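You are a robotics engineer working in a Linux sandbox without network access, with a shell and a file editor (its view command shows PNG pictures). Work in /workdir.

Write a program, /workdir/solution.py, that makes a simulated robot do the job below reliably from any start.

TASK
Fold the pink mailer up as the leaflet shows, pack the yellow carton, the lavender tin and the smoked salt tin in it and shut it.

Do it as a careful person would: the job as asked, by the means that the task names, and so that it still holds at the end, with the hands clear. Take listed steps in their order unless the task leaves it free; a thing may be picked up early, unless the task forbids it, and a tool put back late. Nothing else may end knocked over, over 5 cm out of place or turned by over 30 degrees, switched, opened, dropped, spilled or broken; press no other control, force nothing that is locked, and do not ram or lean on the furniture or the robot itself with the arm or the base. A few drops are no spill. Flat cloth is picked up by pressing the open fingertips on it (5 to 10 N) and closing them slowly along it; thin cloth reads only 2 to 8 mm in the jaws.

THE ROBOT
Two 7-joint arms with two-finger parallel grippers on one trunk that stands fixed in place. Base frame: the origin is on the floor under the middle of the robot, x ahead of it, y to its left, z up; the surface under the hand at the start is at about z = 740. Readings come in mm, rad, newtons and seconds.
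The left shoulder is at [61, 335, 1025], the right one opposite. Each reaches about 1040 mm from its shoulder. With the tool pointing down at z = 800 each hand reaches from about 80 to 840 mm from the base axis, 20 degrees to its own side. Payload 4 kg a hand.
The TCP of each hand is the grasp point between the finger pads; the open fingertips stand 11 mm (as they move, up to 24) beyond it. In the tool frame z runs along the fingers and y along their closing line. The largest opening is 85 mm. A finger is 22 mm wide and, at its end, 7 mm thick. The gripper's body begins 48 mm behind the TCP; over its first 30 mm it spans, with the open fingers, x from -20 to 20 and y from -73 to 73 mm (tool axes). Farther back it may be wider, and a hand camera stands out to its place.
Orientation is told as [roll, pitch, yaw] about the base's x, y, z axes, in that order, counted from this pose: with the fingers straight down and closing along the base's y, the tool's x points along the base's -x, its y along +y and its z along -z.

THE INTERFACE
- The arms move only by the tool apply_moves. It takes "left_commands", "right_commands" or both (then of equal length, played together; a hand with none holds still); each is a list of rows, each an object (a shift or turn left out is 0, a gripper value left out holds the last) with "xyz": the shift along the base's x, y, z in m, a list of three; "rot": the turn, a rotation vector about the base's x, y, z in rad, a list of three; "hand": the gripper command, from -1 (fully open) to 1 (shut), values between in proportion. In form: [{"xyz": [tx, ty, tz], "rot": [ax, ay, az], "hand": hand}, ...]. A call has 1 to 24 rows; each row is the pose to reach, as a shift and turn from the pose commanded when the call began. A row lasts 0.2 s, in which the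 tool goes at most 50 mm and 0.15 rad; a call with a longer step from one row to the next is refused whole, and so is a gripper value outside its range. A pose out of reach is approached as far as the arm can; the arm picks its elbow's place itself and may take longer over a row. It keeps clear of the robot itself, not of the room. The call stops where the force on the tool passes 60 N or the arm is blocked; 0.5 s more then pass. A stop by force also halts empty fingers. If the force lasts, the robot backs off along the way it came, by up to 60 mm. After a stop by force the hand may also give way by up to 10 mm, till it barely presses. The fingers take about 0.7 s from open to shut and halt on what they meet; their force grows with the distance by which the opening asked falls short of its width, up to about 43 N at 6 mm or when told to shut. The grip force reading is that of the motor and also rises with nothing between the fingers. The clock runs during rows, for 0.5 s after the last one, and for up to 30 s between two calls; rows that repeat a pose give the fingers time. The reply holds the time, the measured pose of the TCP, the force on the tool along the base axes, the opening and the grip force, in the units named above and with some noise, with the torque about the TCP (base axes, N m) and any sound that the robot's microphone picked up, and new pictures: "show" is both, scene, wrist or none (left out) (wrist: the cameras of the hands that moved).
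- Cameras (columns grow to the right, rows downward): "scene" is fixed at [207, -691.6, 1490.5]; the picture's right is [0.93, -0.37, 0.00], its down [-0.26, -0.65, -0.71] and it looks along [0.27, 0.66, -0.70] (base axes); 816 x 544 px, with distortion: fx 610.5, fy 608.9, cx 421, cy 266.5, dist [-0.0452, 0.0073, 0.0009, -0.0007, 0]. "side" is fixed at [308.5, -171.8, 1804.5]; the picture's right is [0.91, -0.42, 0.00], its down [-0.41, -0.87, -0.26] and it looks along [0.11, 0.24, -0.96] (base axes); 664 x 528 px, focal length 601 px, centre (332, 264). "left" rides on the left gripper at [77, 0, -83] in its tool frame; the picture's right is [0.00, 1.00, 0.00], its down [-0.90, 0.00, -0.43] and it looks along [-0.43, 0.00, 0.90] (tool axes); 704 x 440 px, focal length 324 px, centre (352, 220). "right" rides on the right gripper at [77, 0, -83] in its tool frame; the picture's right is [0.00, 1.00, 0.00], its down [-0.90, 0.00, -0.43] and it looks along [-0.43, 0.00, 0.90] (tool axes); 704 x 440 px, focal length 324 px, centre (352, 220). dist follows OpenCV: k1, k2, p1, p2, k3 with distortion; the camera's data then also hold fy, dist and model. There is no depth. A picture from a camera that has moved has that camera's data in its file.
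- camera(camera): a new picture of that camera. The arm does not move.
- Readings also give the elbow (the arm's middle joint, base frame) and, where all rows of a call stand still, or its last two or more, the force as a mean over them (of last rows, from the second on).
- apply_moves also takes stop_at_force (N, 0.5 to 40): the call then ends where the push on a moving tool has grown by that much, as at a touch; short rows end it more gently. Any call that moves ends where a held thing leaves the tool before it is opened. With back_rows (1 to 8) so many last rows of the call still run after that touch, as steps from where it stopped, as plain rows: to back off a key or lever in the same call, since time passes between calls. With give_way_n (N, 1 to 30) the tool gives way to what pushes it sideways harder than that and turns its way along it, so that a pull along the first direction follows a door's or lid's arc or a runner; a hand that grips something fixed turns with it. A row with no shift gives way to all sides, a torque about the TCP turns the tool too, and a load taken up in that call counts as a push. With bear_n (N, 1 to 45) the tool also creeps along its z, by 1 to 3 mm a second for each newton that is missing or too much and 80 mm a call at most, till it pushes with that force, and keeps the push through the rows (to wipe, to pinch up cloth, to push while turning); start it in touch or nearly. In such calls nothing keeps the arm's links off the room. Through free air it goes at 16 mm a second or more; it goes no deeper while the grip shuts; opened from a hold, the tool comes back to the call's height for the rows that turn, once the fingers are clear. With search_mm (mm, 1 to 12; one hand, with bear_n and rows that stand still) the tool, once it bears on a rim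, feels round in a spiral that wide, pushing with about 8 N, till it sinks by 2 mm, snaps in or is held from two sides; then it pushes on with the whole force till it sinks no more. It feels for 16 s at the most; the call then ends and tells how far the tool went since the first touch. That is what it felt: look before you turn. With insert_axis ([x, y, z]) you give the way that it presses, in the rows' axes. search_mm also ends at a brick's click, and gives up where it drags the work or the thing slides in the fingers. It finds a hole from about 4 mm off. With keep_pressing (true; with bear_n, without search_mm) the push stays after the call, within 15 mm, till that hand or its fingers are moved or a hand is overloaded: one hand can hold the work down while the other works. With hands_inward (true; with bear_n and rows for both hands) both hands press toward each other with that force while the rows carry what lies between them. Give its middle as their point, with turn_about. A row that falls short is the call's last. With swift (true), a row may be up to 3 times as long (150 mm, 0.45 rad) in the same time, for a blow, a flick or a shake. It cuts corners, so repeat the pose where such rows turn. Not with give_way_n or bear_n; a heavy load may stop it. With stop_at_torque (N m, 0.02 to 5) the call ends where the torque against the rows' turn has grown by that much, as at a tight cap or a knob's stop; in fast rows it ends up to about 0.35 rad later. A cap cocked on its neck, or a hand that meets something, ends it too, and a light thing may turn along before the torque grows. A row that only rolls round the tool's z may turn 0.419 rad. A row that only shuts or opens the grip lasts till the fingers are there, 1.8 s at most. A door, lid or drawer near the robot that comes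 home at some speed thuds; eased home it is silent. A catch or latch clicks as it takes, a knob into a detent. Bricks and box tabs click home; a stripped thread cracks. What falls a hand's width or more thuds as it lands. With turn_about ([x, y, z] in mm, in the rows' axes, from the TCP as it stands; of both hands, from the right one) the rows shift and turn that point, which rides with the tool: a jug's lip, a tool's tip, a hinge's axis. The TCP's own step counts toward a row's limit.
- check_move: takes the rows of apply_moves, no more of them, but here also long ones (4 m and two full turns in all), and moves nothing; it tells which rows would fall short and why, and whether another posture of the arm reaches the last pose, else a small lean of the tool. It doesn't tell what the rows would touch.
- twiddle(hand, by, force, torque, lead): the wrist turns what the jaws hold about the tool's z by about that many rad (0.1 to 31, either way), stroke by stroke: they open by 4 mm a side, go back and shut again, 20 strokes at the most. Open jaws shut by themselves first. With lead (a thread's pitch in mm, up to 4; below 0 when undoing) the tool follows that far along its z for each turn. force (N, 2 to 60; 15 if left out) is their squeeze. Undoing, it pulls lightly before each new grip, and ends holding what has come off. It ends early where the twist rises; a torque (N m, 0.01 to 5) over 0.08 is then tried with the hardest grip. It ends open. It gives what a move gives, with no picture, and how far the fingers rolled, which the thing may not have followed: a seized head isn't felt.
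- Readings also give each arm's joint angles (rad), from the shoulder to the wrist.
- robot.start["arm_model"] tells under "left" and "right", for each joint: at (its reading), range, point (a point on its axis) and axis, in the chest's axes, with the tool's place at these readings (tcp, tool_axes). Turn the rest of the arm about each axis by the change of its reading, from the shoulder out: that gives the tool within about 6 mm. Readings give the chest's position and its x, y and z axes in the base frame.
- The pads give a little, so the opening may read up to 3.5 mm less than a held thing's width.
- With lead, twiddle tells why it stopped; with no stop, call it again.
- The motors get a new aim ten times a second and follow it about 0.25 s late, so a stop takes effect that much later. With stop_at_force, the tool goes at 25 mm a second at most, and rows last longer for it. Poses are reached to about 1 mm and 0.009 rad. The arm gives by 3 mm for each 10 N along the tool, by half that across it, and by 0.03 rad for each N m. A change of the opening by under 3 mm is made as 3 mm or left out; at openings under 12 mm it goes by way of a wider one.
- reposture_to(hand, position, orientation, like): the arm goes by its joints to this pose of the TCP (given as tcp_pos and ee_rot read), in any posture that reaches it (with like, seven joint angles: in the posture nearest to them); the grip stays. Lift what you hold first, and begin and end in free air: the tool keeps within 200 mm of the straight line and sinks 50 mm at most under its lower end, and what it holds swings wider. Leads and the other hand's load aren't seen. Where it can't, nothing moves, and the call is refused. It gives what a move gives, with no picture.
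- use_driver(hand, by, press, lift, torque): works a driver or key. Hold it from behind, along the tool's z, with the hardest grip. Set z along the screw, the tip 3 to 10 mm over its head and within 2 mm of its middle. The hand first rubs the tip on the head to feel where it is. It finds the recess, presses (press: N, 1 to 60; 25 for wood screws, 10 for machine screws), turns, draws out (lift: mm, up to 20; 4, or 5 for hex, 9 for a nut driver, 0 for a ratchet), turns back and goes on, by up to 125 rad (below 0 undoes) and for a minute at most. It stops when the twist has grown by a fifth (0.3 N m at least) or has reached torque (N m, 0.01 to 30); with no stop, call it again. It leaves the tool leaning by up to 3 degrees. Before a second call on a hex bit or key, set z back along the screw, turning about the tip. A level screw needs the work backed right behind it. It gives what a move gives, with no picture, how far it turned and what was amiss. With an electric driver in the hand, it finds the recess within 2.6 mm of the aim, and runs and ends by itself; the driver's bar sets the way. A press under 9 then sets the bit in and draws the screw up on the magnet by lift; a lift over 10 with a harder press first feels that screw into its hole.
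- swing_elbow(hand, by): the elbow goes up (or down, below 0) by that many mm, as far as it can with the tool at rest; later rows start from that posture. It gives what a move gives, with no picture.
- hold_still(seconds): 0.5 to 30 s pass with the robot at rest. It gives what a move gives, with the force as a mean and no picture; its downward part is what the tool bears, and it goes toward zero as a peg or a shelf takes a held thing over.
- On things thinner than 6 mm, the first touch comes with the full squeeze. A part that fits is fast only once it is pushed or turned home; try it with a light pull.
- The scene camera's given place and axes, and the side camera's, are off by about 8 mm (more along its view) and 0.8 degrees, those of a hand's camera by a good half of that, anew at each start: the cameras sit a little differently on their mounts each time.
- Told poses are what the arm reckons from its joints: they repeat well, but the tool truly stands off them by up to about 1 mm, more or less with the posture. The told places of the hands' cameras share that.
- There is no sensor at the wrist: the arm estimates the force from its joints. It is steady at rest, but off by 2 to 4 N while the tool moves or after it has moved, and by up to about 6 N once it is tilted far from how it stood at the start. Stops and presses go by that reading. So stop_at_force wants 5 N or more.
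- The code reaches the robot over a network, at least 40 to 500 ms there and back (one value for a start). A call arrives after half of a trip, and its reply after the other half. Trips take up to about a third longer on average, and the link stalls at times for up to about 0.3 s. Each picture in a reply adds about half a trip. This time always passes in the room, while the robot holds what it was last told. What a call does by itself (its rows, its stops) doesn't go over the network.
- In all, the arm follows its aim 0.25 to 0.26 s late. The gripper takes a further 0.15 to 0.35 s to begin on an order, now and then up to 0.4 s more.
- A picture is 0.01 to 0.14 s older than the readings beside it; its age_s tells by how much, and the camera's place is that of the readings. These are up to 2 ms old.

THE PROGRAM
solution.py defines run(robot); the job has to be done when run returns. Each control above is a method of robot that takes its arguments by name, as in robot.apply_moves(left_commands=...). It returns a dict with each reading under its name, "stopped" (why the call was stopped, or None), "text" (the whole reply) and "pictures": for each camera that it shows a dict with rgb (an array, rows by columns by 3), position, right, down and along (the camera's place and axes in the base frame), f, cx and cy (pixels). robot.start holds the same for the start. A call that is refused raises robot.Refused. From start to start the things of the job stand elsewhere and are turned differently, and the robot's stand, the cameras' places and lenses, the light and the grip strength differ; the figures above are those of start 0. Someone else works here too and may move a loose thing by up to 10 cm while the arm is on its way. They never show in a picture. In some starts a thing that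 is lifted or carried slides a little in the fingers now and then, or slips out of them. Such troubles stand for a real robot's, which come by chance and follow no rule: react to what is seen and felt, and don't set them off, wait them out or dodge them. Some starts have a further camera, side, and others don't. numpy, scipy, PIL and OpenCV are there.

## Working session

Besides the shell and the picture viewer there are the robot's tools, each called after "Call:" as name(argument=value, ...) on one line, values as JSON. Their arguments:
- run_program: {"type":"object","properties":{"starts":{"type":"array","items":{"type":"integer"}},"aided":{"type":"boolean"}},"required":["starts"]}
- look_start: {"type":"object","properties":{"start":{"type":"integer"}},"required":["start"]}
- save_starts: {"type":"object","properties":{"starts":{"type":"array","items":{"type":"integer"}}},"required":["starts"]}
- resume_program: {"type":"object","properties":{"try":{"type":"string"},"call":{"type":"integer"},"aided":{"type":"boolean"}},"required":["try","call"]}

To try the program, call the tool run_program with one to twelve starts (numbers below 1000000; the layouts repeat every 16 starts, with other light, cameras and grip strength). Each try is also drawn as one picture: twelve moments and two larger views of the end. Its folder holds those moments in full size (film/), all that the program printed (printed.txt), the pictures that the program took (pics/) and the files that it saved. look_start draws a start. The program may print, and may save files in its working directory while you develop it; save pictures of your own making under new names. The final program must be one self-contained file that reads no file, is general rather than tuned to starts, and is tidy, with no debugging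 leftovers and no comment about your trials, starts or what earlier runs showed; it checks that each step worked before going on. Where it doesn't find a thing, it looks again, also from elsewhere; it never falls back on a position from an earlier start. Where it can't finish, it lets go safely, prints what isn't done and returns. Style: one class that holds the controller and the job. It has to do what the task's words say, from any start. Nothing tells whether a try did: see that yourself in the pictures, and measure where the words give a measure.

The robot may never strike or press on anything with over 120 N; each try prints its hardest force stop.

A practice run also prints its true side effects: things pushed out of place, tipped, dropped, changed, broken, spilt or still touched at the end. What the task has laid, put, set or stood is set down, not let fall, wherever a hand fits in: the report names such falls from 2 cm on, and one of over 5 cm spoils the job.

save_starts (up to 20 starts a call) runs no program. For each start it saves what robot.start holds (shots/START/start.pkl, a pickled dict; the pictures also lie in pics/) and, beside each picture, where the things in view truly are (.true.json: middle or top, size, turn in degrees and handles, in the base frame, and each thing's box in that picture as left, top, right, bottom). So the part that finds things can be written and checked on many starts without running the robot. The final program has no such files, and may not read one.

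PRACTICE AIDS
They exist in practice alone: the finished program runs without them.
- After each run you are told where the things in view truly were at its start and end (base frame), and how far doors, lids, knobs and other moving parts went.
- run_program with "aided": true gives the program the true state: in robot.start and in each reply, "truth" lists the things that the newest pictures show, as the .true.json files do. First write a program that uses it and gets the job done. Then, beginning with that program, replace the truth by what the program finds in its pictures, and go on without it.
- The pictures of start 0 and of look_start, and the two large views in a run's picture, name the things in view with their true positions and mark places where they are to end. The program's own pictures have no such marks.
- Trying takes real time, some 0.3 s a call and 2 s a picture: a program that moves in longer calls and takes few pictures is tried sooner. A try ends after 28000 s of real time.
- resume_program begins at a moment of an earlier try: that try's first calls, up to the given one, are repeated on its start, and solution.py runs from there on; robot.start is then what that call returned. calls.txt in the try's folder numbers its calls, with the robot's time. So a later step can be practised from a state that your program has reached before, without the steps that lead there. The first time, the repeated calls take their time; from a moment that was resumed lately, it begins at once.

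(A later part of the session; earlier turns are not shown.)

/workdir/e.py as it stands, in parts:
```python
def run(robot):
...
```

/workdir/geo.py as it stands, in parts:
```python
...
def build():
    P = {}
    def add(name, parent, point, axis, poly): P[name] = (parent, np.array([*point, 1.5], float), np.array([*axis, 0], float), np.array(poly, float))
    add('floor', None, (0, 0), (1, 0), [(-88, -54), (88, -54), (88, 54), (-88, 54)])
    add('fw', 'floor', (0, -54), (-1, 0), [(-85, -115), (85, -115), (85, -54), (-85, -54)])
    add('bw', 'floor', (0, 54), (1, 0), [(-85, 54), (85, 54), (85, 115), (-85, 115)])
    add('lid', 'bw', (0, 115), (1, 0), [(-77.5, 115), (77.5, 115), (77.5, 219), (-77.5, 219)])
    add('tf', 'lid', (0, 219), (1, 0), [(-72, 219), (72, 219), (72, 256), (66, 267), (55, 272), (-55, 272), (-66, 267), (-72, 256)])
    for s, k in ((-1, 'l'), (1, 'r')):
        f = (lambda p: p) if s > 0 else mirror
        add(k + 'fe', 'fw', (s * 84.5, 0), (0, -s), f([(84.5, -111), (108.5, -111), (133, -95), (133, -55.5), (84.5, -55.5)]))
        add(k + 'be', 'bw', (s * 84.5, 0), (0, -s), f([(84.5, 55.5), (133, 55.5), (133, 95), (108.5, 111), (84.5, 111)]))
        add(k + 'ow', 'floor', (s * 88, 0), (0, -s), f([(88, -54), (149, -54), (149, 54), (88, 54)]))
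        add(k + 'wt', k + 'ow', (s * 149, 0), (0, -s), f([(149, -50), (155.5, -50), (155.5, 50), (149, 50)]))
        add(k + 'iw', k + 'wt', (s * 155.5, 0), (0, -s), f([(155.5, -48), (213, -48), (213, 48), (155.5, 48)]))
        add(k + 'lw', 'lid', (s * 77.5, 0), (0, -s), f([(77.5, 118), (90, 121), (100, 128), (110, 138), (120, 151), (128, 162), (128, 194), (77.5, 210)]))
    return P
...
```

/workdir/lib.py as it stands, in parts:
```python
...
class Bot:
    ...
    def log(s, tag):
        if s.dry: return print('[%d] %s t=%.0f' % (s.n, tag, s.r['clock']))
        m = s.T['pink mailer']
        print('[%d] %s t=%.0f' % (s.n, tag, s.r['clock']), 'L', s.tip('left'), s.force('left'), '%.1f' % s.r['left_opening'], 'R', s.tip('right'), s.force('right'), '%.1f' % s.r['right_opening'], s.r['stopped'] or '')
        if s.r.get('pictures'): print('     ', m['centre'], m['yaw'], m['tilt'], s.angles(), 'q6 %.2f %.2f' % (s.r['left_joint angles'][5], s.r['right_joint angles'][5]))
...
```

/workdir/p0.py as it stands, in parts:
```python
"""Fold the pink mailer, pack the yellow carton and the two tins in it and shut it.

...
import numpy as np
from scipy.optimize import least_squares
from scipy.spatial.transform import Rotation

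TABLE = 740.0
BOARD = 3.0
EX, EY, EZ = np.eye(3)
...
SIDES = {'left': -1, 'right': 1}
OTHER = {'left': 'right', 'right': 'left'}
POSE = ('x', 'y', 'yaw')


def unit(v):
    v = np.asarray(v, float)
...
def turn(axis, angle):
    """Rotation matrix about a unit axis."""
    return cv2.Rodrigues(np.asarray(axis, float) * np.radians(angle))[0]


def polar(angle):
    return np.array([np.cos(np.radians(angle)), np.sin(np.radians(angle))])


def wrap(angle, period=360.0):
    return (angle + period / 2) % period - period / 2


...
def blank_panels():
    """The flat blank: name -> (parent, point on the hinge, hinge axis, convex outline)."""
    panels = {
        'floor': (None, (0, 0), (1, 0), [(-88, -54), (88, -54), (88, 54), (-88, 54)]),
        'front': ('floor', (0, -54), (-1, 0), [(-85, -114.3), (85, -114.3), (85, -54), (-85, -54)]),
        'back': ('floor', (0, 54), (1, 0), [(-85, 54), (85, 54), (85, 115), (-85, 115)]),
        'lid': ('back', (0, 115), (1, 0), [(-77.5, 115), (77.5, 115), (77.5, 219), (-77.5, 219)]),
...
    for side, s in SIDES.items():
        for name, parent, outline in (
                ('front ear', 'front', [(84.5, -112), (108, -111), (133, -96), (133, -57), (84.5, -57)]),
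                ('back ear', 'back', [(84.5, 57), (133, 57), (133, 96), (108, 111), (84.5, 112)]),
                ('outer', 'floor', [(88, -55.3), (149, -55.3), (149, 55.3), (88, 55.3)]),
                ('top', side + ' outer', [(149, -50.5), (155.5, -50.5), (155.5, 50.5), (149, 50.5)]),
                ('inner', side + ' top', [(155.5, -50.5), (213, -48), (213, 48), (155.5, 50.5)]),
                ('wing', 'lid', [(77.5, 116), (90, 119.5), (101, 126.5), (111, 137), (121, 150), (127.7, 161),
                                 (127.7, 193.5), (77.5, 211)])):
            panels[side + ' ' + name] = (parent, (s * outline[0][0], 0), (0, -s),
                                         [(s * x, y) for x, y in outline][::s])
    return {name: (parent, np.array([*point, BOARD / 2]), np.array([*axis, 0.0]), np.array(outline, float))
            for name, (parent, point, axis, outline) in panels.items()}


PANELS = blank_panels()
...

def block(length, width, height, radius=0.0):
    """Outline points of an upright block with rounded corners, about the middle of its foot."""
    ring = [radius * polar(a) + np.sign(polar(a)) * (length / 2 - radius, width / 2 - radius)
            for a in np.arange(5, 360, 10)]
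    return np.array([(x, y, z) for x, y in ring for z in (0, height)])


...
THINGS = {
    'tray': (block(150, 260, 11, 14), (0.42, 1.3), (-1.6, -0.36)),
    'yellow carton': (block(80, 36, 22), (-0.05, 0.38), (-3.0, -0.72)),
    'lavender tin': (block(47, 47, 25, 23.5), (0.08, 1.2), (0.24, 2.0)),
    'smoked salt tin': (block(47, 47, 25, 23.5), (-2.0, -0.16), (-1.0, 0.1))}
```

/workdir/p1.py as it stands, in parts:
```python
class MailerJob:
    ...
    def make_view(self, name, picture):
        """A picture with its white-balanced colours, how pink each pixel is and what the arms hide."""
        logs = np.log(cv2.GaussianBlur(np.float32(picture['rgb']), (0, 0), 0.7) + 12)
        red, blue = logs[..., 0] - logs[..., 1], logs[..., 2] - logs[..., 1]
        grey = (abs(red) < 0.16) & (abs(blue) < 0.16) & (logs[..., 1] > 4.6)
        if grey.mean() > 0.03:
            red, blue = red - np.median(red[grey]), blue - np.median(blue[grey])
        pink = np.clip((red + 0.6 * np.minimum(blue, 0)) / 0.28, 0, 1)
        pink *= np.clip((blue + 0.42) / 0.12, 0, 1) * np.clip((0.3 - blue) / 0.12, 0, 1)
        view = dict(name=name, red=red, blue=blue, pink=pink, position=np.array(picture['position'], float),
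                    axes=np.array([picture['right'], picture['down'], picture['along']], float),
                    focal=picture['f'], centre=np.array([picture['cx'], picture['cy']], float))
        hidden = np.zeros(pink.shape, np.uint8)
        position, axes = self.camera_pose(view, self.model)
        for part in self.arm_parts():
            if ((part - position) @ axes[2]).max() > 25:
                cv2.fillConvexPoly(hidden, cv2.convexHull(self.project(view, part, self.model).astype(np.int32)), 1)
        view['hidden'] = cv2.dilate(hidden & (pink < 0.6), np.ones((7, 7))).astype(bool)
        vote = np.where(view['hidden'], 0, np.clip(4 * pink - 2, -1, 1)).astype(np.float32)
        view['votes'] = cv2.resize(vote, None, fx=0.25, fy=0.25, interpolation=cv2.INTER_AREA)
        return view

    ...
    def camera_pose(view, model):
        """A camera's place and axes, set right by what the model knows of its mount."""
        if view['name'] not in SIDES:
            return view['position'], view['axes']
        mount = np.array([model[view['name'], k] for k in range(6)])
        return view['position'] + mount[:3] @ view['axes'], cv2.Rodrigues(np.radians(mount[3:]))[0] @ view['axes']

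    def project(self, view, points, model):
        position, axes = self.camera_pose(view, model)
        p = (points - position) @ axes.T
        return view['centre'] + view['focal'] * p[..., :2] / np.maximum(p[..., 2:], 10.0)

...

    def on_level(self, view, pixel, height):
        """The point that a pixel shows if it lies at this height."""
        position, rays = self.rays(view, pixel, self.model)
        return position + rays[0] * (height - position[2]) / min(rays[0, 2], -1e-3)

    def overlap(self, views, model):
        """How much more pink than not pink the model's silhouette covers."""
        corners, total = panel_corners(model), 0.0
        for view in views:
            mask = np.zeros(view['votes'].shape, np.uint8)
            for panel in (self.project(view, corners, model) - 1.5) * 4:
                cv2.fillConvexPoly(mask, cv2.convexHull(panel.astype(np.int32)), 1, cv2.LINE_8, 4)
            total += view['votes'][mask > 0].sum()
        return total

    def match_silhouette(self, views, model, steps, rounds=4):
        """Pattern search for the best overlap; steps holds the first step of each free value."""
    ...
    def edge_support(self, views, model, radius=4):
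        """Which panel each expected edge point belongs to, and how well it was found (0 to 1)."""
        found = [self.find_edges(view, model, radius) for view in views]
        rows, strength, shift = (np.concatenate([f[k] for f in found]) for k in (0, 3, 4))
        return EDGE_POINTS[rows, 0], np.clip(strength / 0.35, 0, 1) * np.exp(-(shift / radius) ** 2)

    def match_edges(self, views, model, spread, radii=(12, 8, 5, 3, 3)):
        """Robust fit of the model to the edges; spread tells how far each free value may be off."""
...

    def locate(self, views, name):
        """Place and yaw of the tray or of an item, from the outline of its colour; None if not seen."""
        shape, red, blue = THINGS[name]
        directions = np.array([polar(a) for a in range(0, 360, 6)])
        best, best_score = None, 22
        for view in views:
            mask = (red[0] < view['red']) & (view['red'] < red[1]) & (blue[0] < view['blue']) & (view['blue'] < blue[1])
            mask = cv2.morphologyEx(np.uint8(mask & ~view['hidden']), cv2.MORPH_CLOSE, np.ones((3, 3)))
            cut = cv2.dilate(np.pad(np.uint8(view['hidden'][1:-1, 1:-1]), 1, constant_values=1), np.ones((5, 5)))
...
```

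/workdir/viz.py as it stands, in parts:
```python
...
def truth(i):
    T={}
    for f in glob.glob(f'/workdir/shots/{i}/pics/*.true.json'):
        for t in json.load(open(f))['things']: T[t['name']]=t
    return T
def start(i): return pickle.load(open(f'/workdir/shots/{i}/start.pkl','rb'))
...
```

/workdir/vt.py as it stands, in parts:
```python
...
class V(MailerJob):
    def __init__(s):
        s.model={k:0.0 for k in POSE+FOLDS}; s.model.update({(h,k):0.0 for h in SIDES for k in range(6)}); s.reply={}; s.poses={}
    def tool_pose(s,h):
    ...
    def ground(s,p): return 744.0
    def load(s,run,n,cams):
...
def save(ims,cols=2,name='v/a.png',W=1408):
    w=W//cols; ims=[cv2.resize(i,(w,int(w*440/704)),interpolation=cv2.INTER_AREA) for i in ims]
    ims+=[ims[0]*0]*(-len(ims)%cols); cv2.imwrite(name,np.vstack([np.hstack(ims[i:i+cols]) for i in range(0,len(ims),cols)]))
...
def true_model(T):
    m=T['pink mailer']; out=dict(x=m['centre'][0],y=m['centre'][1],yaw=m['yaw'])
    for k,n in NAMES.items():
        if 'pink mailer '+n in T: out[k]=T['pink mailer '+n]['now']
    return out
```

```bash
cd /workdir; python3 - <<'E'
s=open('p0.py').read()
s=s.replace("[(-85, -114.3), (85, -114.3), (85, -54), (-85, -54)]","[(-85, -115), (85, -115), (85, -54), (-85, -54)]")
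s=s.replace("""'lid': ('back', (0, 115), (1, 0), [(-77.5, 115), (77.5, 115), (77.5, 219), (-77.5, 219)]),
        'tuck': ('lid', (0, 219), (1, 0), [(-72, 219), (72, 219), (72, 256), (65.5, 266.5), (55, 272),
                                           (-55, 272), (-65.5, 266.5), (-72, 256)])}""","""'lid': ('back', (0, 115), (1, 0), [(-77.5, 115), (77.5, 115), (77.5, 219.5), (-77.5, 219.5)]),
        'tuck': ('lid', (0, 219.5), (1, 0), [(-72.5, 219.5), (72.5, 219.5), (72.5, 258), (66.3, 268.6), (55.5, 274.5),
                                             (-55.5, 274.5), (-66.3, 268.6), (-72.5, 258)])}""")
s=s.replace("[(84.5, -112), (108, -111), (133, -96), (133, -57), (84.5, -57)]","[(85, -113), (109.5, -112), (135, -97), (135, -57.5), (85, -57.5)]")
s=s.replace("[(84.5, 57), (133, 57), (133, 96), (108, 111), (84.5, 112)]","[(85, 57.5), (135, 57.5), (135, 97), (109.5, 112), (85, 113)]")
s=s.replace("[(88, -55.3), (149, -55.3), (149, 55.3), (88, 55.3)]","[(88, -55.5), (149.2, -55.5), (149.2, 55.5), (88, 55.5)]")
s=s.replace("[(149, -50.5), (155.5, -50.5), (155.5, 50.5), (149, 50.5)]","[(149.2, -51.3), (156, -51.3), (156, 51.3), (149.2, 51.3)]")
s=s.replace("[(155.5, -50.5), (213, -48), (213, 48), (155.5, 50.5)]","[(156, -51.3), (215.5, -48.7), (215.5, 48.7), (156, 51.3)]")
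s=s.replace("""[(77.5, 116), (90, 119.5), (101, 126.5), (111, 137), (121, 150), (127.7, 161),
                                 (127.7, 193.5), (77.5, 211)]""","""[(77.5, 117), (90, 120), (101, 126.7), (111.3, 137), (121.5, 150), (129.3, 162),
                                 (129.3, 195.3), (77.5, 213.3)]""")
s=s.replace("POSE = ('x', 'y', 'yaw')\n","""POSE = ('x', 'y', 'yaw')
# How far a hand camera may sit off its mount (shift, turn) and the hand off its told place (shift).
MOUNT = {(hand, k): spread for hand in SIDES for k, spread in enumerate([5] * 3 + [0.5] * 3 + [0.6] * 3)}
""")
open('p0.py','w').write(s)
s=open('p1.py').read()
s=s.replace("""for k in range(6)])
        return view['position'] + mount[:3] @ view['axes'], cv2.Rodrigues(np.radians(mount[3:]))[0] @ view['axes']""","""for k in range(9)])
        return (view['position'] + mount[:3] @ view['axes'] + mount[6:],
                cv2.Rodrigues(np.radians(mount[3:6]))[0] @ view['axes'])""")
open('p1.py','w').write(s)
s=open('vt.py').read(); s=s.replace("{(h,k):0.0 for h in SIDES for k in range(6)}","{k:0.0 for k in MOUNT}"); open('vt.py','w').write(s)
E
cat > t2.py <<'E'
from vt import *
ims=[]
for st in (2,4,9,14,0,8):
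    j=V(); run='044_start%d/'%st
    ns_=sorted({int(os.path.basename(f)[:3]) for f in glob.glob('runs/%spics/*_left.png'%run)})[1:]
    vs=sum([j.load(run[:-1],n,('left','right')) for n in ns_],[])
    T=true_model(j.T); m={**j.model,'x':T['x']+15,'y':T['y']-20,'yaw':T['yaw']+6}
    t0=time.time()
    m,_=j.match_silhouette(vs,m,dict(x=12,y=12,yaw=4))
    m2=j.match_edges(vs,m,dict(x=30,y=30,yaw=10,**{})|MOUNT,(20,16,12,9,6,4,3,3))
    print(st,np.array([m2[k]-T[k] for k in POSE]),*[np.array([m2[h,k] for k in range(9)]) for h in SIDES],np.array([j.edge_support([v],m2,3)[1].mean() for v in vs]),'%.1f'%(time.time()-t0))
    j.model=m2
    for n,tn in (('tray','orange prep tray'),('yellow carton',)*2,('lavender tin',)*2,('smoked salt tin',)*2):
        r=j.locate(vs,n); t=j.T.get(tn)
        print('    ',n,None if r is None else '%s %.1f'%(r['place'][:2]-t['centre'][:2],wrap(r['yaw']-t['yaw'],180)),end='')
    print()
    for n in ('yellow carton','lavender tin','smoked salt tin'):
        t=j.T[n]; c=np.array(t['centre'],float); v=vs[5]
        ring=np.array([[*(21.5*polar(a)),12.5] for a in range(0,360,10)]+[[*(23.5*polar(a)),-5] for a in range(0,360,10)]) if 'tin' in n else np.array([[x,y,11] for x in range(-35,36,10) for y in (-15,15)])@turn(EZ,t['yaw']).T
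        uv=j.project(v,ring+c,m2).round().astype(int); ok=(uv>0).all(1)&(uv<[703,439]).all(1)
        if ok.sum()>5: print('       ',n,np.percentile(v['red'][uv[ok,1],uv[ok,0]],[10,50,90]),np.percentile(v['blue'][uv[ok,1],uv[ok,0]],[10,50,90]),end='')
    print()
    v=vs[5]; im=v['rgb'][...,::-1].copy()
    for (n,(sh,r,b)),col in zip(THINGS.items(),((0,0,255),(0,255,255),(255,0,255),(0,255,0))): im[(r[0]<v['red'])&(v['red']<r[1])&(b[0]<v['blue'])&(v['blue']<b[1])]=col
    ims.append(im)
save(ims,2)
E
python3 t2.py
```

```text
2 [-1.07 -0.47  0.05] [ 0.93 -1.17  0.83 -0.25  0.39 -0.25 -0.17 -0.83  0.3 ] [-3.52 -6.33  2.27 -0.05 -0.08 -0.18  0.17  0.83  0.18] [0.93 0.88 0.79 0.81 0.79 0.82] 0.2
     tray [-0.14 -3.82] -0.6     yellow carton [ 0.73 -3.04] 0.8     lavender tin [-0.24 -0.43] -22.7     smoked salt tin None
        lavender tin [0.05 0.29 0.63] [-0.15  0.16  0.58]        smoked salt tin [-0.37 -0.06  0.39] [-0.76 -0.45 -0.1 ]
4 [ 0.21  0.6  -0.38] [ 2.35  4.1  -7.    0.46  0.09  0.18 -0.03  0.37  0.4 ] [ 3.64 -0.97  0.14  0.22  0.08 -0.24  0.03 -0.37  0.02] [0.87 0.87 0.82 0.74 0.82 0.85] 0.2
     tray [ 2.53 -2.72] -0.5     yellow carton [-0.45 -0.76] -1.0     lavender tin None     smoked salt tin None
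        yellow carton [-0.07  0.04  0.08] [-0.75 -0.53  0.07]        smoked salt tin [-0.38 -0.23  0.45] [-0.81 -0.45 -0.34]
9 [ 0.43 -0.11  0.36] [-0.79 -0.05 -1.12  0.62 -0.26  0.2   0.18  0.11  0.13] [ 3.64 -3.56  4.81  0.08 -0.47  0.48 -0.18 -0.11 -0.13] [0.8  0.77 0.8  0.82 0.83 0.81] 0.2
     tray [ 1.85 -3.21] -0.1     yellow carton None     lavender tin [0.86 0.05] 1.8     smoked salt tin None
        lavender tin [0.03 0.27 0.59] [-0.08  0.22  0.57]        smoked salt tin [-0.39 -0.19  0.42] [-0.78 -0.61 -0.41]
14 [-1.31 -0.83  0.29] [ 2.22 -0.27 -6.83  0.06  0.3   0.07 -0.03 -0.59  0.25] [-0.13  2.5  -1.31  0.16 -0.48  0.15  0.03  0.59  0.25] [0.89 0.86 0.78 0.82 0.85 0.84] 0.2
     tray [-0.88 -3.19] 0.1     yellow carton [-1.39 -2.76] -0.2     lavender tin [-2.18 -1.26] 10.3     smoked salt tin None
        yellow carton [0.13 0.15 0.16] [-0.87 -0.76 -0.58]        lavender tin [0.05 0.21 0.6 ] [-0.14  0.16  0.52]        smoked salt tin [-0.37 -0.03  0.37] [-0.64 -0.33 -0.1 ]
0 [-0.21 -0.19 -0.46] [ 0.96  2.44 -6.2  -0.05  0.01 -0.33  0.08 -0.41  0.15] [-0.72 -3.46  5.18  0.04  0.37  0.17 -0.07  0.41  0.08] [0.81 0.89 0.79 0.78 0.83 0.82] 0.2
     tray [-0.46 -3.  ] 0.3     yellow carton [ 1.22 -1.12] -0.7     lavender tin None     smoked salt tin None

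8 [0.02 1.05 0.  ] [-1.63 -2.26 -0.51  0.36  0.07  0.03 -0.1  -0.49 -0.06] [ 0.3   1.61  0.89  0.05 -0.01 -0.11  0.1   0.49  0.15] [0.84 0.83 0.88 0.82 0.86 0.84] 0.2
     tray None     yellow carton [-0.07 -1.62] 1.1     lavender tin None     smoked salt tin None
        yellow carton [0.18 0.19 0.2 ] [-1.82 -1.57 -1.3 ]        smoked salt tin [-0.29 -0.05  0.4 ] [-0.79 -0.41 -0.1 ]
```

View /workdir/v/a.png

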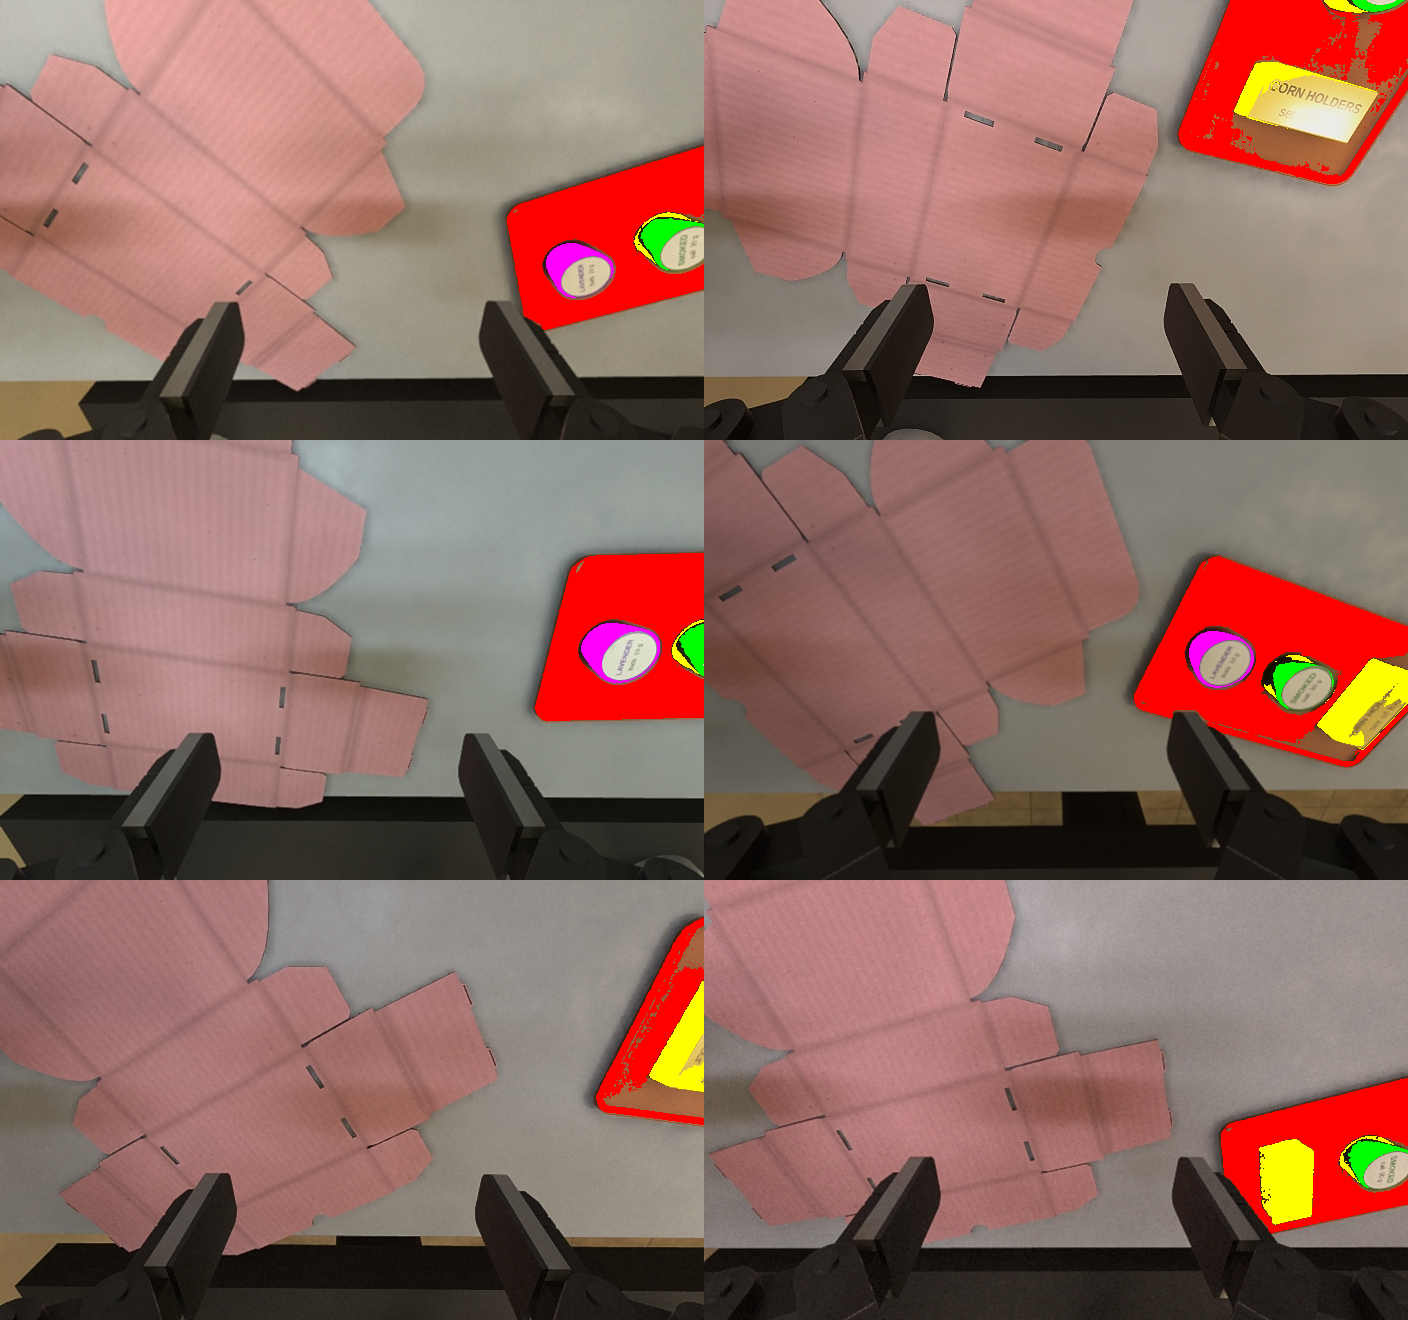

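```bash
cd /workdir; python3 - <<'E'
s=open('p0.py').read()
a=s.index("def block(")
s=s[:a]+'''def rectangle(length, width):
    return np.array([(-1, -1), (1, -1), (1, 1), (-1, 1)]) * (length / 2, width / 2)


CIRCLE = np.array([polar(a) for a in range(0, 360, 10)])
# Per thing: outlines from above, height, period of its yaw, ranges of log(red / green) and log(blue / green).
THINGS = {
    'blank': ([panel[3] for panel in PANELS.values()], BOARD, 360, (0.16, 1.2), (-0.3, 0.2)),
    'tray': ([rectangle(150, 260)], 8, 180, (0.4, 1.3), (-1.6, -0.33)),
    'yellow carton': ([rectangle(80, 36)], 22, 180, (-0.03, 0.33), (-3.0, -0.55)),
    'lavender tin': ([CIRCLE * 23.5], 25, 1, (0.05, 1.2), (0.2, 2.0)),
    'smoked salt tin': ([CIRCLE * 23.5], 25, 1, (-2.0, -0.14), (-1.0, 0.1))}


'''
s=s.replace("from scipy.optimize import least_squares\n","")
open('p0.py','w').write(s)
s=open('p1.py').read()
s=s.replace("""        logs = np.log(cv2.GaussianBlur(np.float32(picture['rgb']), (0, 0), 0.7) + 12)
""","""        smooth = cv2.GaussianBlur(np.float32(picture['rgb']), (0, 0), 0.7)
        logs = np.log(smooth + 12)
""").replace("view = dict(name=name, red=red, blue=blue, pink=pink, position=np.array(picture['position'], float),\n                    axes","view = dict(name=name, smooth=smooth, red=red, blue=blue, pink=pink,\n                    position=np.array(picture['position'], float),\n                    axes")
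a=s.index("    def on_level"); b=s.index("    def overlap")
s=s[:a]+'''    def sample(self, view, image, points):
        """An image's values where a two-dimensional array of points shows in it; 0 outside."""
        return cv2.remap(np.float32(image), np.float32(self.project(view, points, self.model)), None, cv2.INTER_LINEAR)

'''+s[b:]
a=s.index("    def locate")
s=s[:a]+'''    def rough_place(self, views, name):
        """Place and yaw at which a thing's colour fills its outline best, seen from above; None if nowhere."""
        outlines, height, period, red, blue = THINGS[name]
        cell = 4.0
        x, y = np.meshgrid(np.arange(60, 1000, cell), np.arange(-700, 760, cell))
        level = np.dstack([x, y, np.full_like(x, TABLE + min(height, 18))])
        votes, seen = 0, 1e-3
        for view in views:
            mask = (red[0] < view['red']) & (view['red'] < red[1]) & (blue[0] < view['blue']) & (view['blue'] < blue[1])
            mask = cv2.morphologyEx(np.uint8(mask), cv2.MORPH_CLOSE, np.ones((3, 3)))
            if name != 'blank':
                for contour in cv2.findContours(mask, cv2.RETR_EXTERNAL, cv2.CHAIN_APPROX_SIMPLE)[0]:
                    cv2.fillConvexPoly(mask, cv2.convexHull(contour), 1)
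            weight = self.sample(view, ~view['hidden'], level) * (3 if view['name'] in SIDES else 1)
            votes = votes + weight * (2.5 * self.sample(view, mask, level) - 0.5)
            seen = seen + weight
        votes = np.clip(votes / seen, -0.5, 1)
        half = int(max(np.linalg.norm(outline, axis=1).max() for outline in outlines) / cell) + 7
        best, best_score = None, 0.45
        for yaw in range(0, period, 5):
            inside = np.zeros((2 * half + 1, 2 * half + 1), np.float32)
            for outline in outlines:
                corners = outline @ turn(EZ, yaw)[:2, :2].T / cell + half
                cv2.fillConvexPoly(inside, np.int32(corners.round()), 1)
            around = cv2.dilate(inside, np.ones((11, 11))) - cv2.dilate(inside, np.ones((3, 3)))
            scores = cv2.filter2D(votes, -1, inside / inside.sum() - around / around.sum(),
                                  borderType=cv2.BORDER_CONSTANT)
            at = np.unravel_index(scores.argmax(), scores.shape)
            if scores[at] > best_score:
                best, best_score = np.array([x[at], y[at], wrap(yaw)]), scores[at]
        self.last_score = best_score
        return best

    def trace_top(self, view, name, rough):
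        """Exact place and yaw of an item from the rim of its top face; None if that doesn't show clearly."""
        top = self.ground(rough) + THINGS[name][1]

        def rim(shape):
            """Points and normals of the rim; shape is the carton's yaw, or the radius of a tin or its label."""
            if 'tin' in name:
                return CIRCLE * shape, CIRCLE
            points = [((x, 18 * s), (0, s)) for x in range(-36, 37, 8) for s in (-1, 1)]
            points += [((40 * s, y), (s, 0)) for y in range(-14, 15, 4) for s in (-1, 1)]
            return (np.array(points) @ turn(EZ, shape)[:2, :2].T).transpose(1, 0, 2)

        place, shape = rough[:2], 21.5 if 'tin' in name else rough[2]
        for step, count, gap in ((2.0, 8, 2.0), (0.8, 3, 1.2), (0.25, 3, 1.0)):
            steps = np.arange(-count, count + 1) * step
            places = place + np.array([(x, y) for x in steps for y in steps])
            trials = []
            for trial in np.unique(np.clip(shape + steps / 2, 19, 23.5)) if 'tin' in name else shape + steps * 2:
                points, normals = rim(trial)
                inner, outer = (np.insert(places[:, None] + points + s * normals, 2, top, axis=2) for s in (-gap, gap))
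                change = self.sample(view, view['smooth'], inner) - self.sample(view, view['smooth'], outer)
                shown = self.sample(view, ~view['hidden'], outer) > 0.99
                contrast = np.sqrt(np.linalg.norm(change, axis=2)) * shown
                k = contrast.mean(1).argmax()
                trials.append((contrast[k].mean(), trial, places[k], (contrast[k] > 4).mean()))
            sc, shape, place, clear = max(trials, key=lambda t: t[0])
        self.last_score = (round(sc, 1), round(clear, 2))
        return np.array([*place, shape]) if clear > 0.7 else None

'''
open('p1.py','w').write(s)
E
cat > t2.py <<'E'
from vt import *
for st in (2,4,9,14,0,8):
    j=V(); run='044_start%d/'%st
    ns_=sorted({int(os.path.basename(f)[:3]) for f in glob.glob('runs/%spics/*_left.png'%run)})[1:]
    vs=sum([j.load(run[:-1],n,('left','right')) for n in ns_],[])
    T=true_model(j.T); m={**j.model,'x':T['x']+15,'y':T['y']-20,'yaw':T['yaw']+6}
    m,_=j.match_silhouette(vs,m,dict(x=12,y=12,yaw=4))
    j.model=j.match_edges(vs,m,dict(x=30,y=30,yaw=10,**{})|MOUNT,(20,16,12,9,6,4,3,3))
    for n in ('yellow carton','lavender tin','smoked salt tin'):
        t=j.T[n]
        for v in vs[1::2]:
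            uv=j.project(v,np.array(t['centre']),j.model)
            if not (10<uv[0]<694 and 10<uv[1]<430): continue
            t0=time.time(); r=j.rough_place([v],n); s1=j.last_score
            if r is None: print(st,n,uv,'none'); continue
            q=j.trace_top(v,n,r)
            print(st,n,uv.round(),r[:2]-t['centre'][:2],'%.2f'%s1,None if q is None else (q[:2]-t['centre'][:2],round(float(q[2] if 'tin' in n else wrap(q[2]-t['yaw'],180)),1)),*j.last_score,'%.1f'%(time.time()-t0))
for i in range(16):
    st=viz.start(i); T=viz.truth(i); j=V(); j.reply=st; vs=[j.make_view(c,p) for c,p in st['pictures'].items() if c!='side']; out=[]
    for n,tn in (('blank','pink mailer'),('tray','orange prep tray'),('yellow carton',)*2,('lavender tin',)*2,('smoked salt tin',)*2):
        r=j.rough_place(vs,n); t=T.get(tn)
        out.append('None' if r is None else '?' if t is None else '%3.0f %3.0f %3.0f (%.2f)'%(*(r[:2]-t['centre'][:2]),wrap(r[2]-t['yaw'],THINGS[n][2]),j.last_score))
    print(i,' | '.join(out))
E
python3 t2.py
```

```text
2 yellow carton [ 18. 194.] [4. 9.] 1.05 None 5.0 0.5 0.2
2 lavender tin [157. 137.] [ 2. -5.] 1.40 (array([-0.55, -0.45]), 20.2) 12.2 1.0 0.0
2 lavender tin [575. 267.] [-2. -5.] 1.32 (array([-0.8, -1. ]), 20.4) 11.0 1.0 0.0
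2 smoked salt tin [ 84. 167.] [-1. -2.] 1.25 (array([-0.2 , -0.55]), 20.4) 13.0 1.0 0.0
2 smoked salt tin [671. 240.] [-1. 10.] 1.03 (array([-0.5, -1.6]), 20.3) 8.2 0.72 0.0
4 yellow carton [202. 257.] [ 3. -3.] 1.02 None 6.3 0.61 0.2
4 yellow carton [598. 103.] [-1.  1.] 1.37 (array([0.2 , 0.75]), 0.1) 12.2 1.0 0.2
4 lavender tin [198. 360.] [ -89. -174.] 0.48 None 5.1 0.61 0.0
4 smoked salt tin [199.86 313.45] none
9 lavender tin [137. 191.] [ 4. -2.] 1.43 (array([1.2, 0. ]), 20.4) 12.9 1.0 0.0
9 lavender tin [616. 211.] [ 0. -2.] 1.36 (array([0.9, 0. ]), 20.2) 11.8 1.0 0.0
9 smoked salt tin [ 56. 192.] [ 1. -2.] 1.28 (array([ 1.55, -0.25]), 20.2) 13.7 1.0 0.0
14 yellow carton [ 48. 116.] [2. 0.] 1.39 (array([-0.8 ,  0.25]), 0.1) 10.0 1.0 0.2
14 yellow carton [662. 263.] [-2.  0.] 1.15 (array([-0.55, -0.8 ]), 0.4) 7.0 0.78 0.2
14 lavender tin [225. 171.] [ 0. -4.] 1.43 (array([-1.2 , -0.25]), 20.4) 11.2 1.0 0.0
14 lavender tin [320. 393.] [0. 0.] 0.89 None 6.5 0.58 0.0
14 lavender tin [513. 215.] [-4. -4.] 1.39 (array([-1.3 , -0.55]), 20.4) 10.1 1.0 0.0
14 smoked salt tin [139. 145.] [-3. -4.] 0.69 (array([-1.  , -0.25]), 20.2) 11.3 1.0 0.0
14 smoked salt tin [591. 241.] [1. 0.] 0.85 (array([-1.25, -0.95]), 20.4) 10.4 1.0 0.0
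0 yellow carton [117. 229.] [3. 0.] 1.44 (array([-0.05,  0.25]), -0.1) 9.3 1.0 0.2
0 smoked salt tin [ 35. 221.] [ 1. -4.] 1.24 (array([-0.45,  0.7 ]), 20.1) 12.6 1.0 0.0
8 yellow carton [112.  76.] [ 2. -1.] 1.20 (array([-0.25,  1.25]), 0.4) 12.0 1.0 0.2
8 yellow carton [581. 301.] [ 6. -1.] 1.22 None 5.8 0.67 0.2
8 smoked salt tin [ 32. 107.] [2. 4.] 1.03 (array([-0.8 ,  1.75]), 20.0) 10.1 0.78 0.0
8 smoked salt tin [672. 281.] [-2.  8.] 1.09 (array([-0.8 ,  0.95]), 20.4) 9.1 0.78 0.0
0 -10  -4   0 (1.34) |  -3   2  -2 (1.34) |   3   4  -7 (1.29) |   0   3   0 (1.32) |   1   8   0 (1.18)
1  -2  -6   1 (1.45) |  -1  -5   4 (1.40) |   2  -1   4 (1.43) |   0  -8   0 (1.37) |  -3  -1   0 (0.94)
2   1   0   0 (1.40) |   3  -4   0 (1.39) |   8  -3   0 (1.34) |   6   3   0 (1.41) |   7  -2   0 (0.87)
3   0   2  -2 (1.43) |  -1   1  -2 (1.42) |  -1  -3   3 (1.21) |   4   5   0 (1.38) |  -7  -3   0 (1.32)
4  -3  -1   0 (1.44) | ? |  -1   1  -1 (1.43) |  -1  -2   0 (1.33) |  -3  -1   0 (1.26)
5  -1 -12   1 (1.30) |   0  -1  -3 (1.32) |   2   0  -3 (1.27) |   3  -2   0 (1.27) |   4  -3   0 (1.00)
6   0   3  -2 (1.38) |  -1  -4   4 (1.44) |  -1  -5   4 (1.33) |  -2  -2   0 (1.39) |  -6   2   0 (0.91)
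7  -1   1   1 (1.34) | ? |  -2   0  -2 (1.44) |  -7   0   0 (1.33) |  -1   2   0 (1.13)
8   1  15   0 (1.35) | ? | 270 -469 -72 (0.81) |  -6   8   0 (1.30) |  -6  16   0 (0.55)
9   0  -3  -1 (1.41) |   1  -4   3 (1.42) |  -2  -6  -2 (1.13) |   0  -2   0 (1.43) |  -3  -6   0 (1.21)
10   5   6   0 (1.38) |   1   7  -3 (1.32) |   4   4  -8 (1.34) |   3   3   0 (1.37) |   3   3   0 (1.17)
11   1  -1  -1 (1.44) | ? |   9   0   3 (1.15) |   9  -2   0 (1.27) |  -7   7   0 (0.86)
12  -7  19  -3 (1.27) |  -4   9   2 (1.44) |  -1   5   2 (1.37) |  -5   9   0 (1.37) |  -7   7   0 (1.14)
13  -2   2   2 (1.39) |  -1   6  -3 (1.38) |   5   8  -3 (1.39) |  -2   5   0 (1.25) |   1   6   0 (1.26)
14  -5  -2   0 (1.45) |  -2   6  -2 (1.37) |  -2  -4   3 (1.28) |  -4   0   0 (1.34) |  -3   0   0 (1.27)
15   0  -3  -2 (1.40) |   2  -1  -2 (1.37) |   0   4  -2 (1.29) |   4   2   0 (1.34) |   2   5   0 (1.09)
```

```bash
cd /workdir; grep -h ">>" runs/04[0-3]*/printed.txt runs/02[2-5]*/printed.txt runs/036*/printed.txt | cut -c1-260 | sort | uniq | head -30; grep -h -E "pinch|grip" runs/036*/printed.txt runs/040*/printed.txt runs/041*/printed.txt | cut -c1-200 | head; head -5 runs/044_start2/calls.txt; tail -3 runs/044_start2/calls.txt; cat runs/040_start15/printed.txt | cut -c1-210 | head -70
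```

```text
   >> heard: click, click
   >> left hand out of reach, approached as far as the arm can: row 14 (row 14: the arm would meet the other arm; short by 14.0 mm and 0.0 rad)
   >> stopped in row 1 (right hand): the held thing left the tool; the commanded pose is now the measured one
   >> stopped in row 2 (left hand): the held thing left the tool; the commanded pose is now the measured one
   >> stopped in row 2 (right hand): the held thing left the tool; the commanded pose is now the measured one
   >> stopped in row 3 (left hand): the held thing left the tool; the commanded pose is now the measured one
   >> stopped in row 4 (left hand): the held thing left the tool; the commanded pose is now the measured one
   >> stopped in row 4 (right hand): the held thing left the tool; the commanded pose is now the measured one
   >> stopped in row 6 (right hand): the held thing left the tool; the commanded pose is now the measured one
   >> stopped in row 9 (right hand): the force on the tool passed its limit at 60 N (the readings are from after the stop); the commanded pose is now the measured one
[59] pinch t=179 L [-31.4 -54.2  27.6] [-0.5  0.2 -0.4] 2.9 R [160.5  -0.1  24.9] [ 0.4 -2.  -2.4] 0.0 
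[75] wall grip t=220 L [-30.7 -53.9  27.9] [-0.3 -0.2 -1.4] 2.9 R [ 85.  -13.4  24.4] [ 0.7  0.6 -2.2] 9.5 
[95] grip t=269 L [-199.5  -60.3  169.7] [ 0.4 -0.3 -0.9] 30.1 R [536.9  63.2  16.7] [ 0.2 -0.8 -1.5] 79.9 
[101] grip t=285 L [-199.5  -60.3  169.7] [-0.1  0.  -1.3] 30.1 R [378.9  42.8  17.7] [-0.1 -0.2 -2. ] 46.8 
[110] grip t=306 L [-199.5  -60.1  170. ] [ 0.1  0.7 -1.3] 30.1 R [456.2  53.1  17.6] [-0.  -0.1  5.4] 39.6 
[117] wall grip t=320 L [-230.   -19.4  149.9] [0.9 0.7 0.4] 54.4 R [ 84.5 -25.3  28.1] [ 0.7 -2.2 -0.7] 9.5 
1 2.5 s reposture_to
2 5.9 s reposture_to
3 7.0 s apply_moves
4 10.6 s apply_moves
5 14.2 s apply_moves
3 7.0 s apply_moves
4 10.6 s apply_moves
5 14.2 s apply_moves
[64] raised t=193 L [-30.6 -54.1  28.3] [ 0.8  1.3 -1.8] 2.9 R [235.3 -12.6  50.4] [ 0.1 -0.3 -1.4] 0.0 
      [425.0, 231.0, 742.0] -90.0 0 bw=87 fw=90 lbe=87 lfe=88 llw=1 low=1 lwt=1 lid=1 rfe=85 riw=1 rwt=1 q6 0.40 0.04
[66] 90 t=200 L [-30.8 -54.   28.3] [-0.3  1.1 -1.1] 2.9 R [101.3 -11.2  92. ] [ 3.  -1.8 -2. ] 54.4 
      [425.0, 231.0, 742.0] -90.0 0 bw=87 fw=90 lbe=87 lfe=88 low=1 rbe=90 rfe=90 riw=8 rlw=0 row=90 rwt=10 q6 0.40 0.21
[67] k90 t=203 L [-30.5 -54.3  27.9] [ 0.8  1.  -1.5] 2.9 R [ 70.8 -12.5  57.8] [ 0.9 -1.7  1.9] 54.7 
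      [425.0, 231.0, 742.0] -90.0 0 bw=87 fw=90 lbe=87 lfe=88 low=1 rbe=90 rfe=90 riw=12 rlw=0 row=90 rwt=75 q6 0.40 0.55
[68] k156 t=206 L [-30.2 -54.2  27.8] [ 1.3  0.3 -1.1] 2.9 R [ 75.6 -13.9  21. ] [ 0.2 -1.7  0.2] 29.5 
      [425.0, 231.0, 742.0] -90.0 0 bw=87 fw=90 lbe=87 lfe=88 low=1 rbe=90 rfe=89 riw=55 rlw=0 row=89 rwt=98 q6 0.40 1.05
[69] shut t=208 L [-30.6 -53.9  28.7] [0.2 0.1 2.4] 2.9 R [ 85.5 -13.   25.3] [ 1.6 -1.6 -4.4] 9.2 
      [425.0, 231.0, 743.0] -90.0 0 bw=87 fw=90 lbe=87 lfe=87 low=1 rbe=90 rfe=90 riw=110 rlw=0 row=90 rwt=71 q6 0.40 1.05
28.5
[71] above t=212 L [-30.6 -53.9  27.9] [ 1.  -0.1 -0.8] 2.9 R [ 83.4 -13.1  74.4] [-0.5 -0.7 -1.4] 0.0 
      [425.0, 231.0, 742.0] -90.0 0 fw=90 lbe=87 lfe=87 low=1 lid=1 rbe=90 rfe=90 riw=102 rlw=0 row=90 rwt=77 q6 0.40 1.14
   >> heard: click, click
[72] press t=214 L [-30.7 -53.9  27.7] [-0.2  0.4 -2.2] 2.9 R [ 81.5 -13.7  65. ] [ 2.  -1.3  9.5] 0.0 
      [425.0, 231.0, 742.0] -90.0 0 fw=90 lbe=87 lfe=87 low=1 lid=1 rbe=90 rfe=90 riw=98 rlw=0 row=90 rwt=81 q6 0.40 1.11
[73] press t=216 L [-30.8 -53.9  27.6] [-1.   0.9 -3. ] 2.9 R [ 81.5 -13.5  64.1] [ 3.8 -2.4 16.4] 0.0 
      [425.0, 231.0, 742.0] -90.0 0 fw=90 lbe=87 lfe=87 low=1 lid=1 rbe=90 rfe=90 riw=92 rlw=0 row=90 rwt=89 q6 0.40 1.11
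[74] straddle t=218 L [-30.6 -53.9  27.9] [ 0.3 -0.1 -1.2] 2.9 R [ 85.3 -13.5  24.2] [ 0.7  0.1 -2.1] 30.1 
      [425.0, 231.0, 742.0] -90.0 0 bw=88 fw=90 lbe=87 lfe=87 low=1 rbe=90 rfe=90 riw=91 rlw=0 row=90 rwt=88 q6 0.40 1.03
[75] wall grip t=220 L [-30.7 -53.9  27.9] [-0.3 -0.2 -1.4] 2.9 R [ 85.  -13.4  24.4] [ 0.7  0.6 -2.2] 9.5 
[76] away t=224 L [-238.8  -19.5   90.8] [-2.   0.9 -2.4] 0.0 R [ 84.9 -13.5  24.3] [-2.2 -0.1 -1.2] 9.5 
      [425.0, 232.0, 742.0] -90.0 0 bw=88 fw=90 liw=1 lwt=1 lid=1 rbe=90 rfe=90 riw=92 rlw=0 row=90 rwt=89 q6 1.34 1.03
[79] lowered t=229 L [-191.3   -9.9   13.4] [-0.8  1.1 -1.9] 0.0 R [ 85.9 -13.3  24.6] [ 1.3 -0.4  0.4] 9.5 
      [425.0, 231.0, 743.0] -90.0 1 bw=88 fw=90 liw=5 low=11 lwt=5 rbe=90 rfe=90 riw=92 rlw=0 row=90 rwt=89 q6 1.19 1.03
[80] raised t=233 L [-234.5  -12.6   49.8] [ 0.1  1.1 -2. ] 0.0 R [ 86.  -13.1  24.5] [ 0.8 -0.4 -0.1] 9.5 
      [426.0, 231.0, 742.0] -90.0 0 bw=88 fw=90 liw=1 lwt=1 lid=1 rbe=90 rfe=90 riw=92 rlw=0 row=90 rwt=89 q6 1.34 1.04
[82] 90 t=240 L [-100.5  -11.2   91.9] [-1.6  1.2 -0.6] 55.6 R [ 86.3 -13.2  24.5] [ 1.7 -1.3 -1. ] 9.5 
      [425.0, 231.0, 743.0] -90.0 1 lbe=90 lfe=90 liw=8 llw=1 low=90 lwt=9 rbe=90 rfe=90 riw=92 row=90 rwt=89 q6 1.01 1.03
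[83] k90 t=243 L [-69.9 -11.8  57.8] [-0.4  0.7  2.4] 55.6 R [ 85.3 -13.6  24.3] [ 0.7 -0.2 -0.6] 9.5 
      [425.0, 232.0, 742.0] -90.0 0 lbe=90 lfe=90 liw=12 llw=1 low=90 lwt=75 rbe=90 rfe=90 riw=92 row=90 rwt=89 q6 0.83 1.03
[84] k156 t=246 L [-74.9 -12.9  20. ] [0.6 0.3 1.7] 30.4 R [ 85.3 -13.3  24.3] [-1.1 -0.5  0. ] 9.5 
      [425.0, 232.0, 742.0] -90.0 0 fw=90 lbe=90 lfe=90 liw=54 low=90 lwt=99 rbe=90 rfe=90 riw=92 row=90 rwt=89 q6 0.88 1.03
[85] shut t=248 L [-84.6 -13.5  25.4] [-0.5  0.8 -2.4] 9.2 R [ 85.8 -13.2  24.8] [ 1.4 -0.5  0.9] 9.5 
      [425.0, 232.0, 743.0] -90.0 1 fw=90 lbe=90 lfe=90 liw=110 low=90 lwt=71 rbe=90 rfe=90 riw=92 row=90 rwt=89 q6 0.89 1.03
30.5
[87] above t=252 L [-82.6 -13.1  73.6] [-0.7 -0.4 -0.7] 0.0 R [ 85.7 -13.2  24.3] [ 1.1 -0.3 -0.4] 9.5 
      [425.0, 232.0, 742.0] -90.0 0 lbe=90 lfe=90 liw=102 llw=1 low=90 lwt=78 rbe=90 rfe=90 riw=92 row=90 rwt=89 q6 0.96 1.03
   >> heard: click, click
[88] press t=254 L [-80.9 -12.8  64. ] [-1.4 -3.2 18. ] 0.0 R [ 85.8 -13.3  24.3] [ 0.6 -0.  -0.6] 9.5 
      [425.0, 232.0, 741.0] -90.0 0 lbe=90 lfe=90 liw=89 llw=1 low=90 lwt=91 rbe=90 rfe=90 riw=92 row=90 rwt=89 q6 0.94 1.03
[89] press t=256 L [-80.8 -12.7  63.5] [-3.2 -5.2 31.4] 0.0 R [ 85.8 -13.3  24.3] [ 0.3  0.6 -0.6] 9.5 
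      [425.0, 232.0, 741.0] -90.0 0 lbe=90 lfe=90 liw=86 llw=1 low=90 lwt=94 rbe=90 rfe=90 riw=92 row=90 rwt=89 q6 0.94 1.03
[90] straddle t=258 L [-83.6 -13.5  24.2] [-0.2  1.2 -0.7] 30.1 R [ 85.8 -13.3  24.4] [ 1.4 -0.8 -0.6] 9.5 
      [425.0, 232.0, 742.0] -90.0 0 fw=90 lbe=90 lfe=90 liw=86 low=90 lwt=93 rbe=90 rfe=90 riw=92 row=90 rwt=89 q6 0.88 1.04
[92] clear t=261 L [-159.5  -40.2  150. ] [ 0.2 -1.7 -2. ] 30.1 R [161.7 -40.  151. ] [-0.5  1.1 -1.5] 30.1 
      [425.0, 232.0, 741.0] -90.0 0 lbe=90 liw=86 llw=1 low=90 lwt=93 rbe=90 rfe=90 riw=92 rlw=0 row=90 rwt=88 q6 1.13 1.14
```

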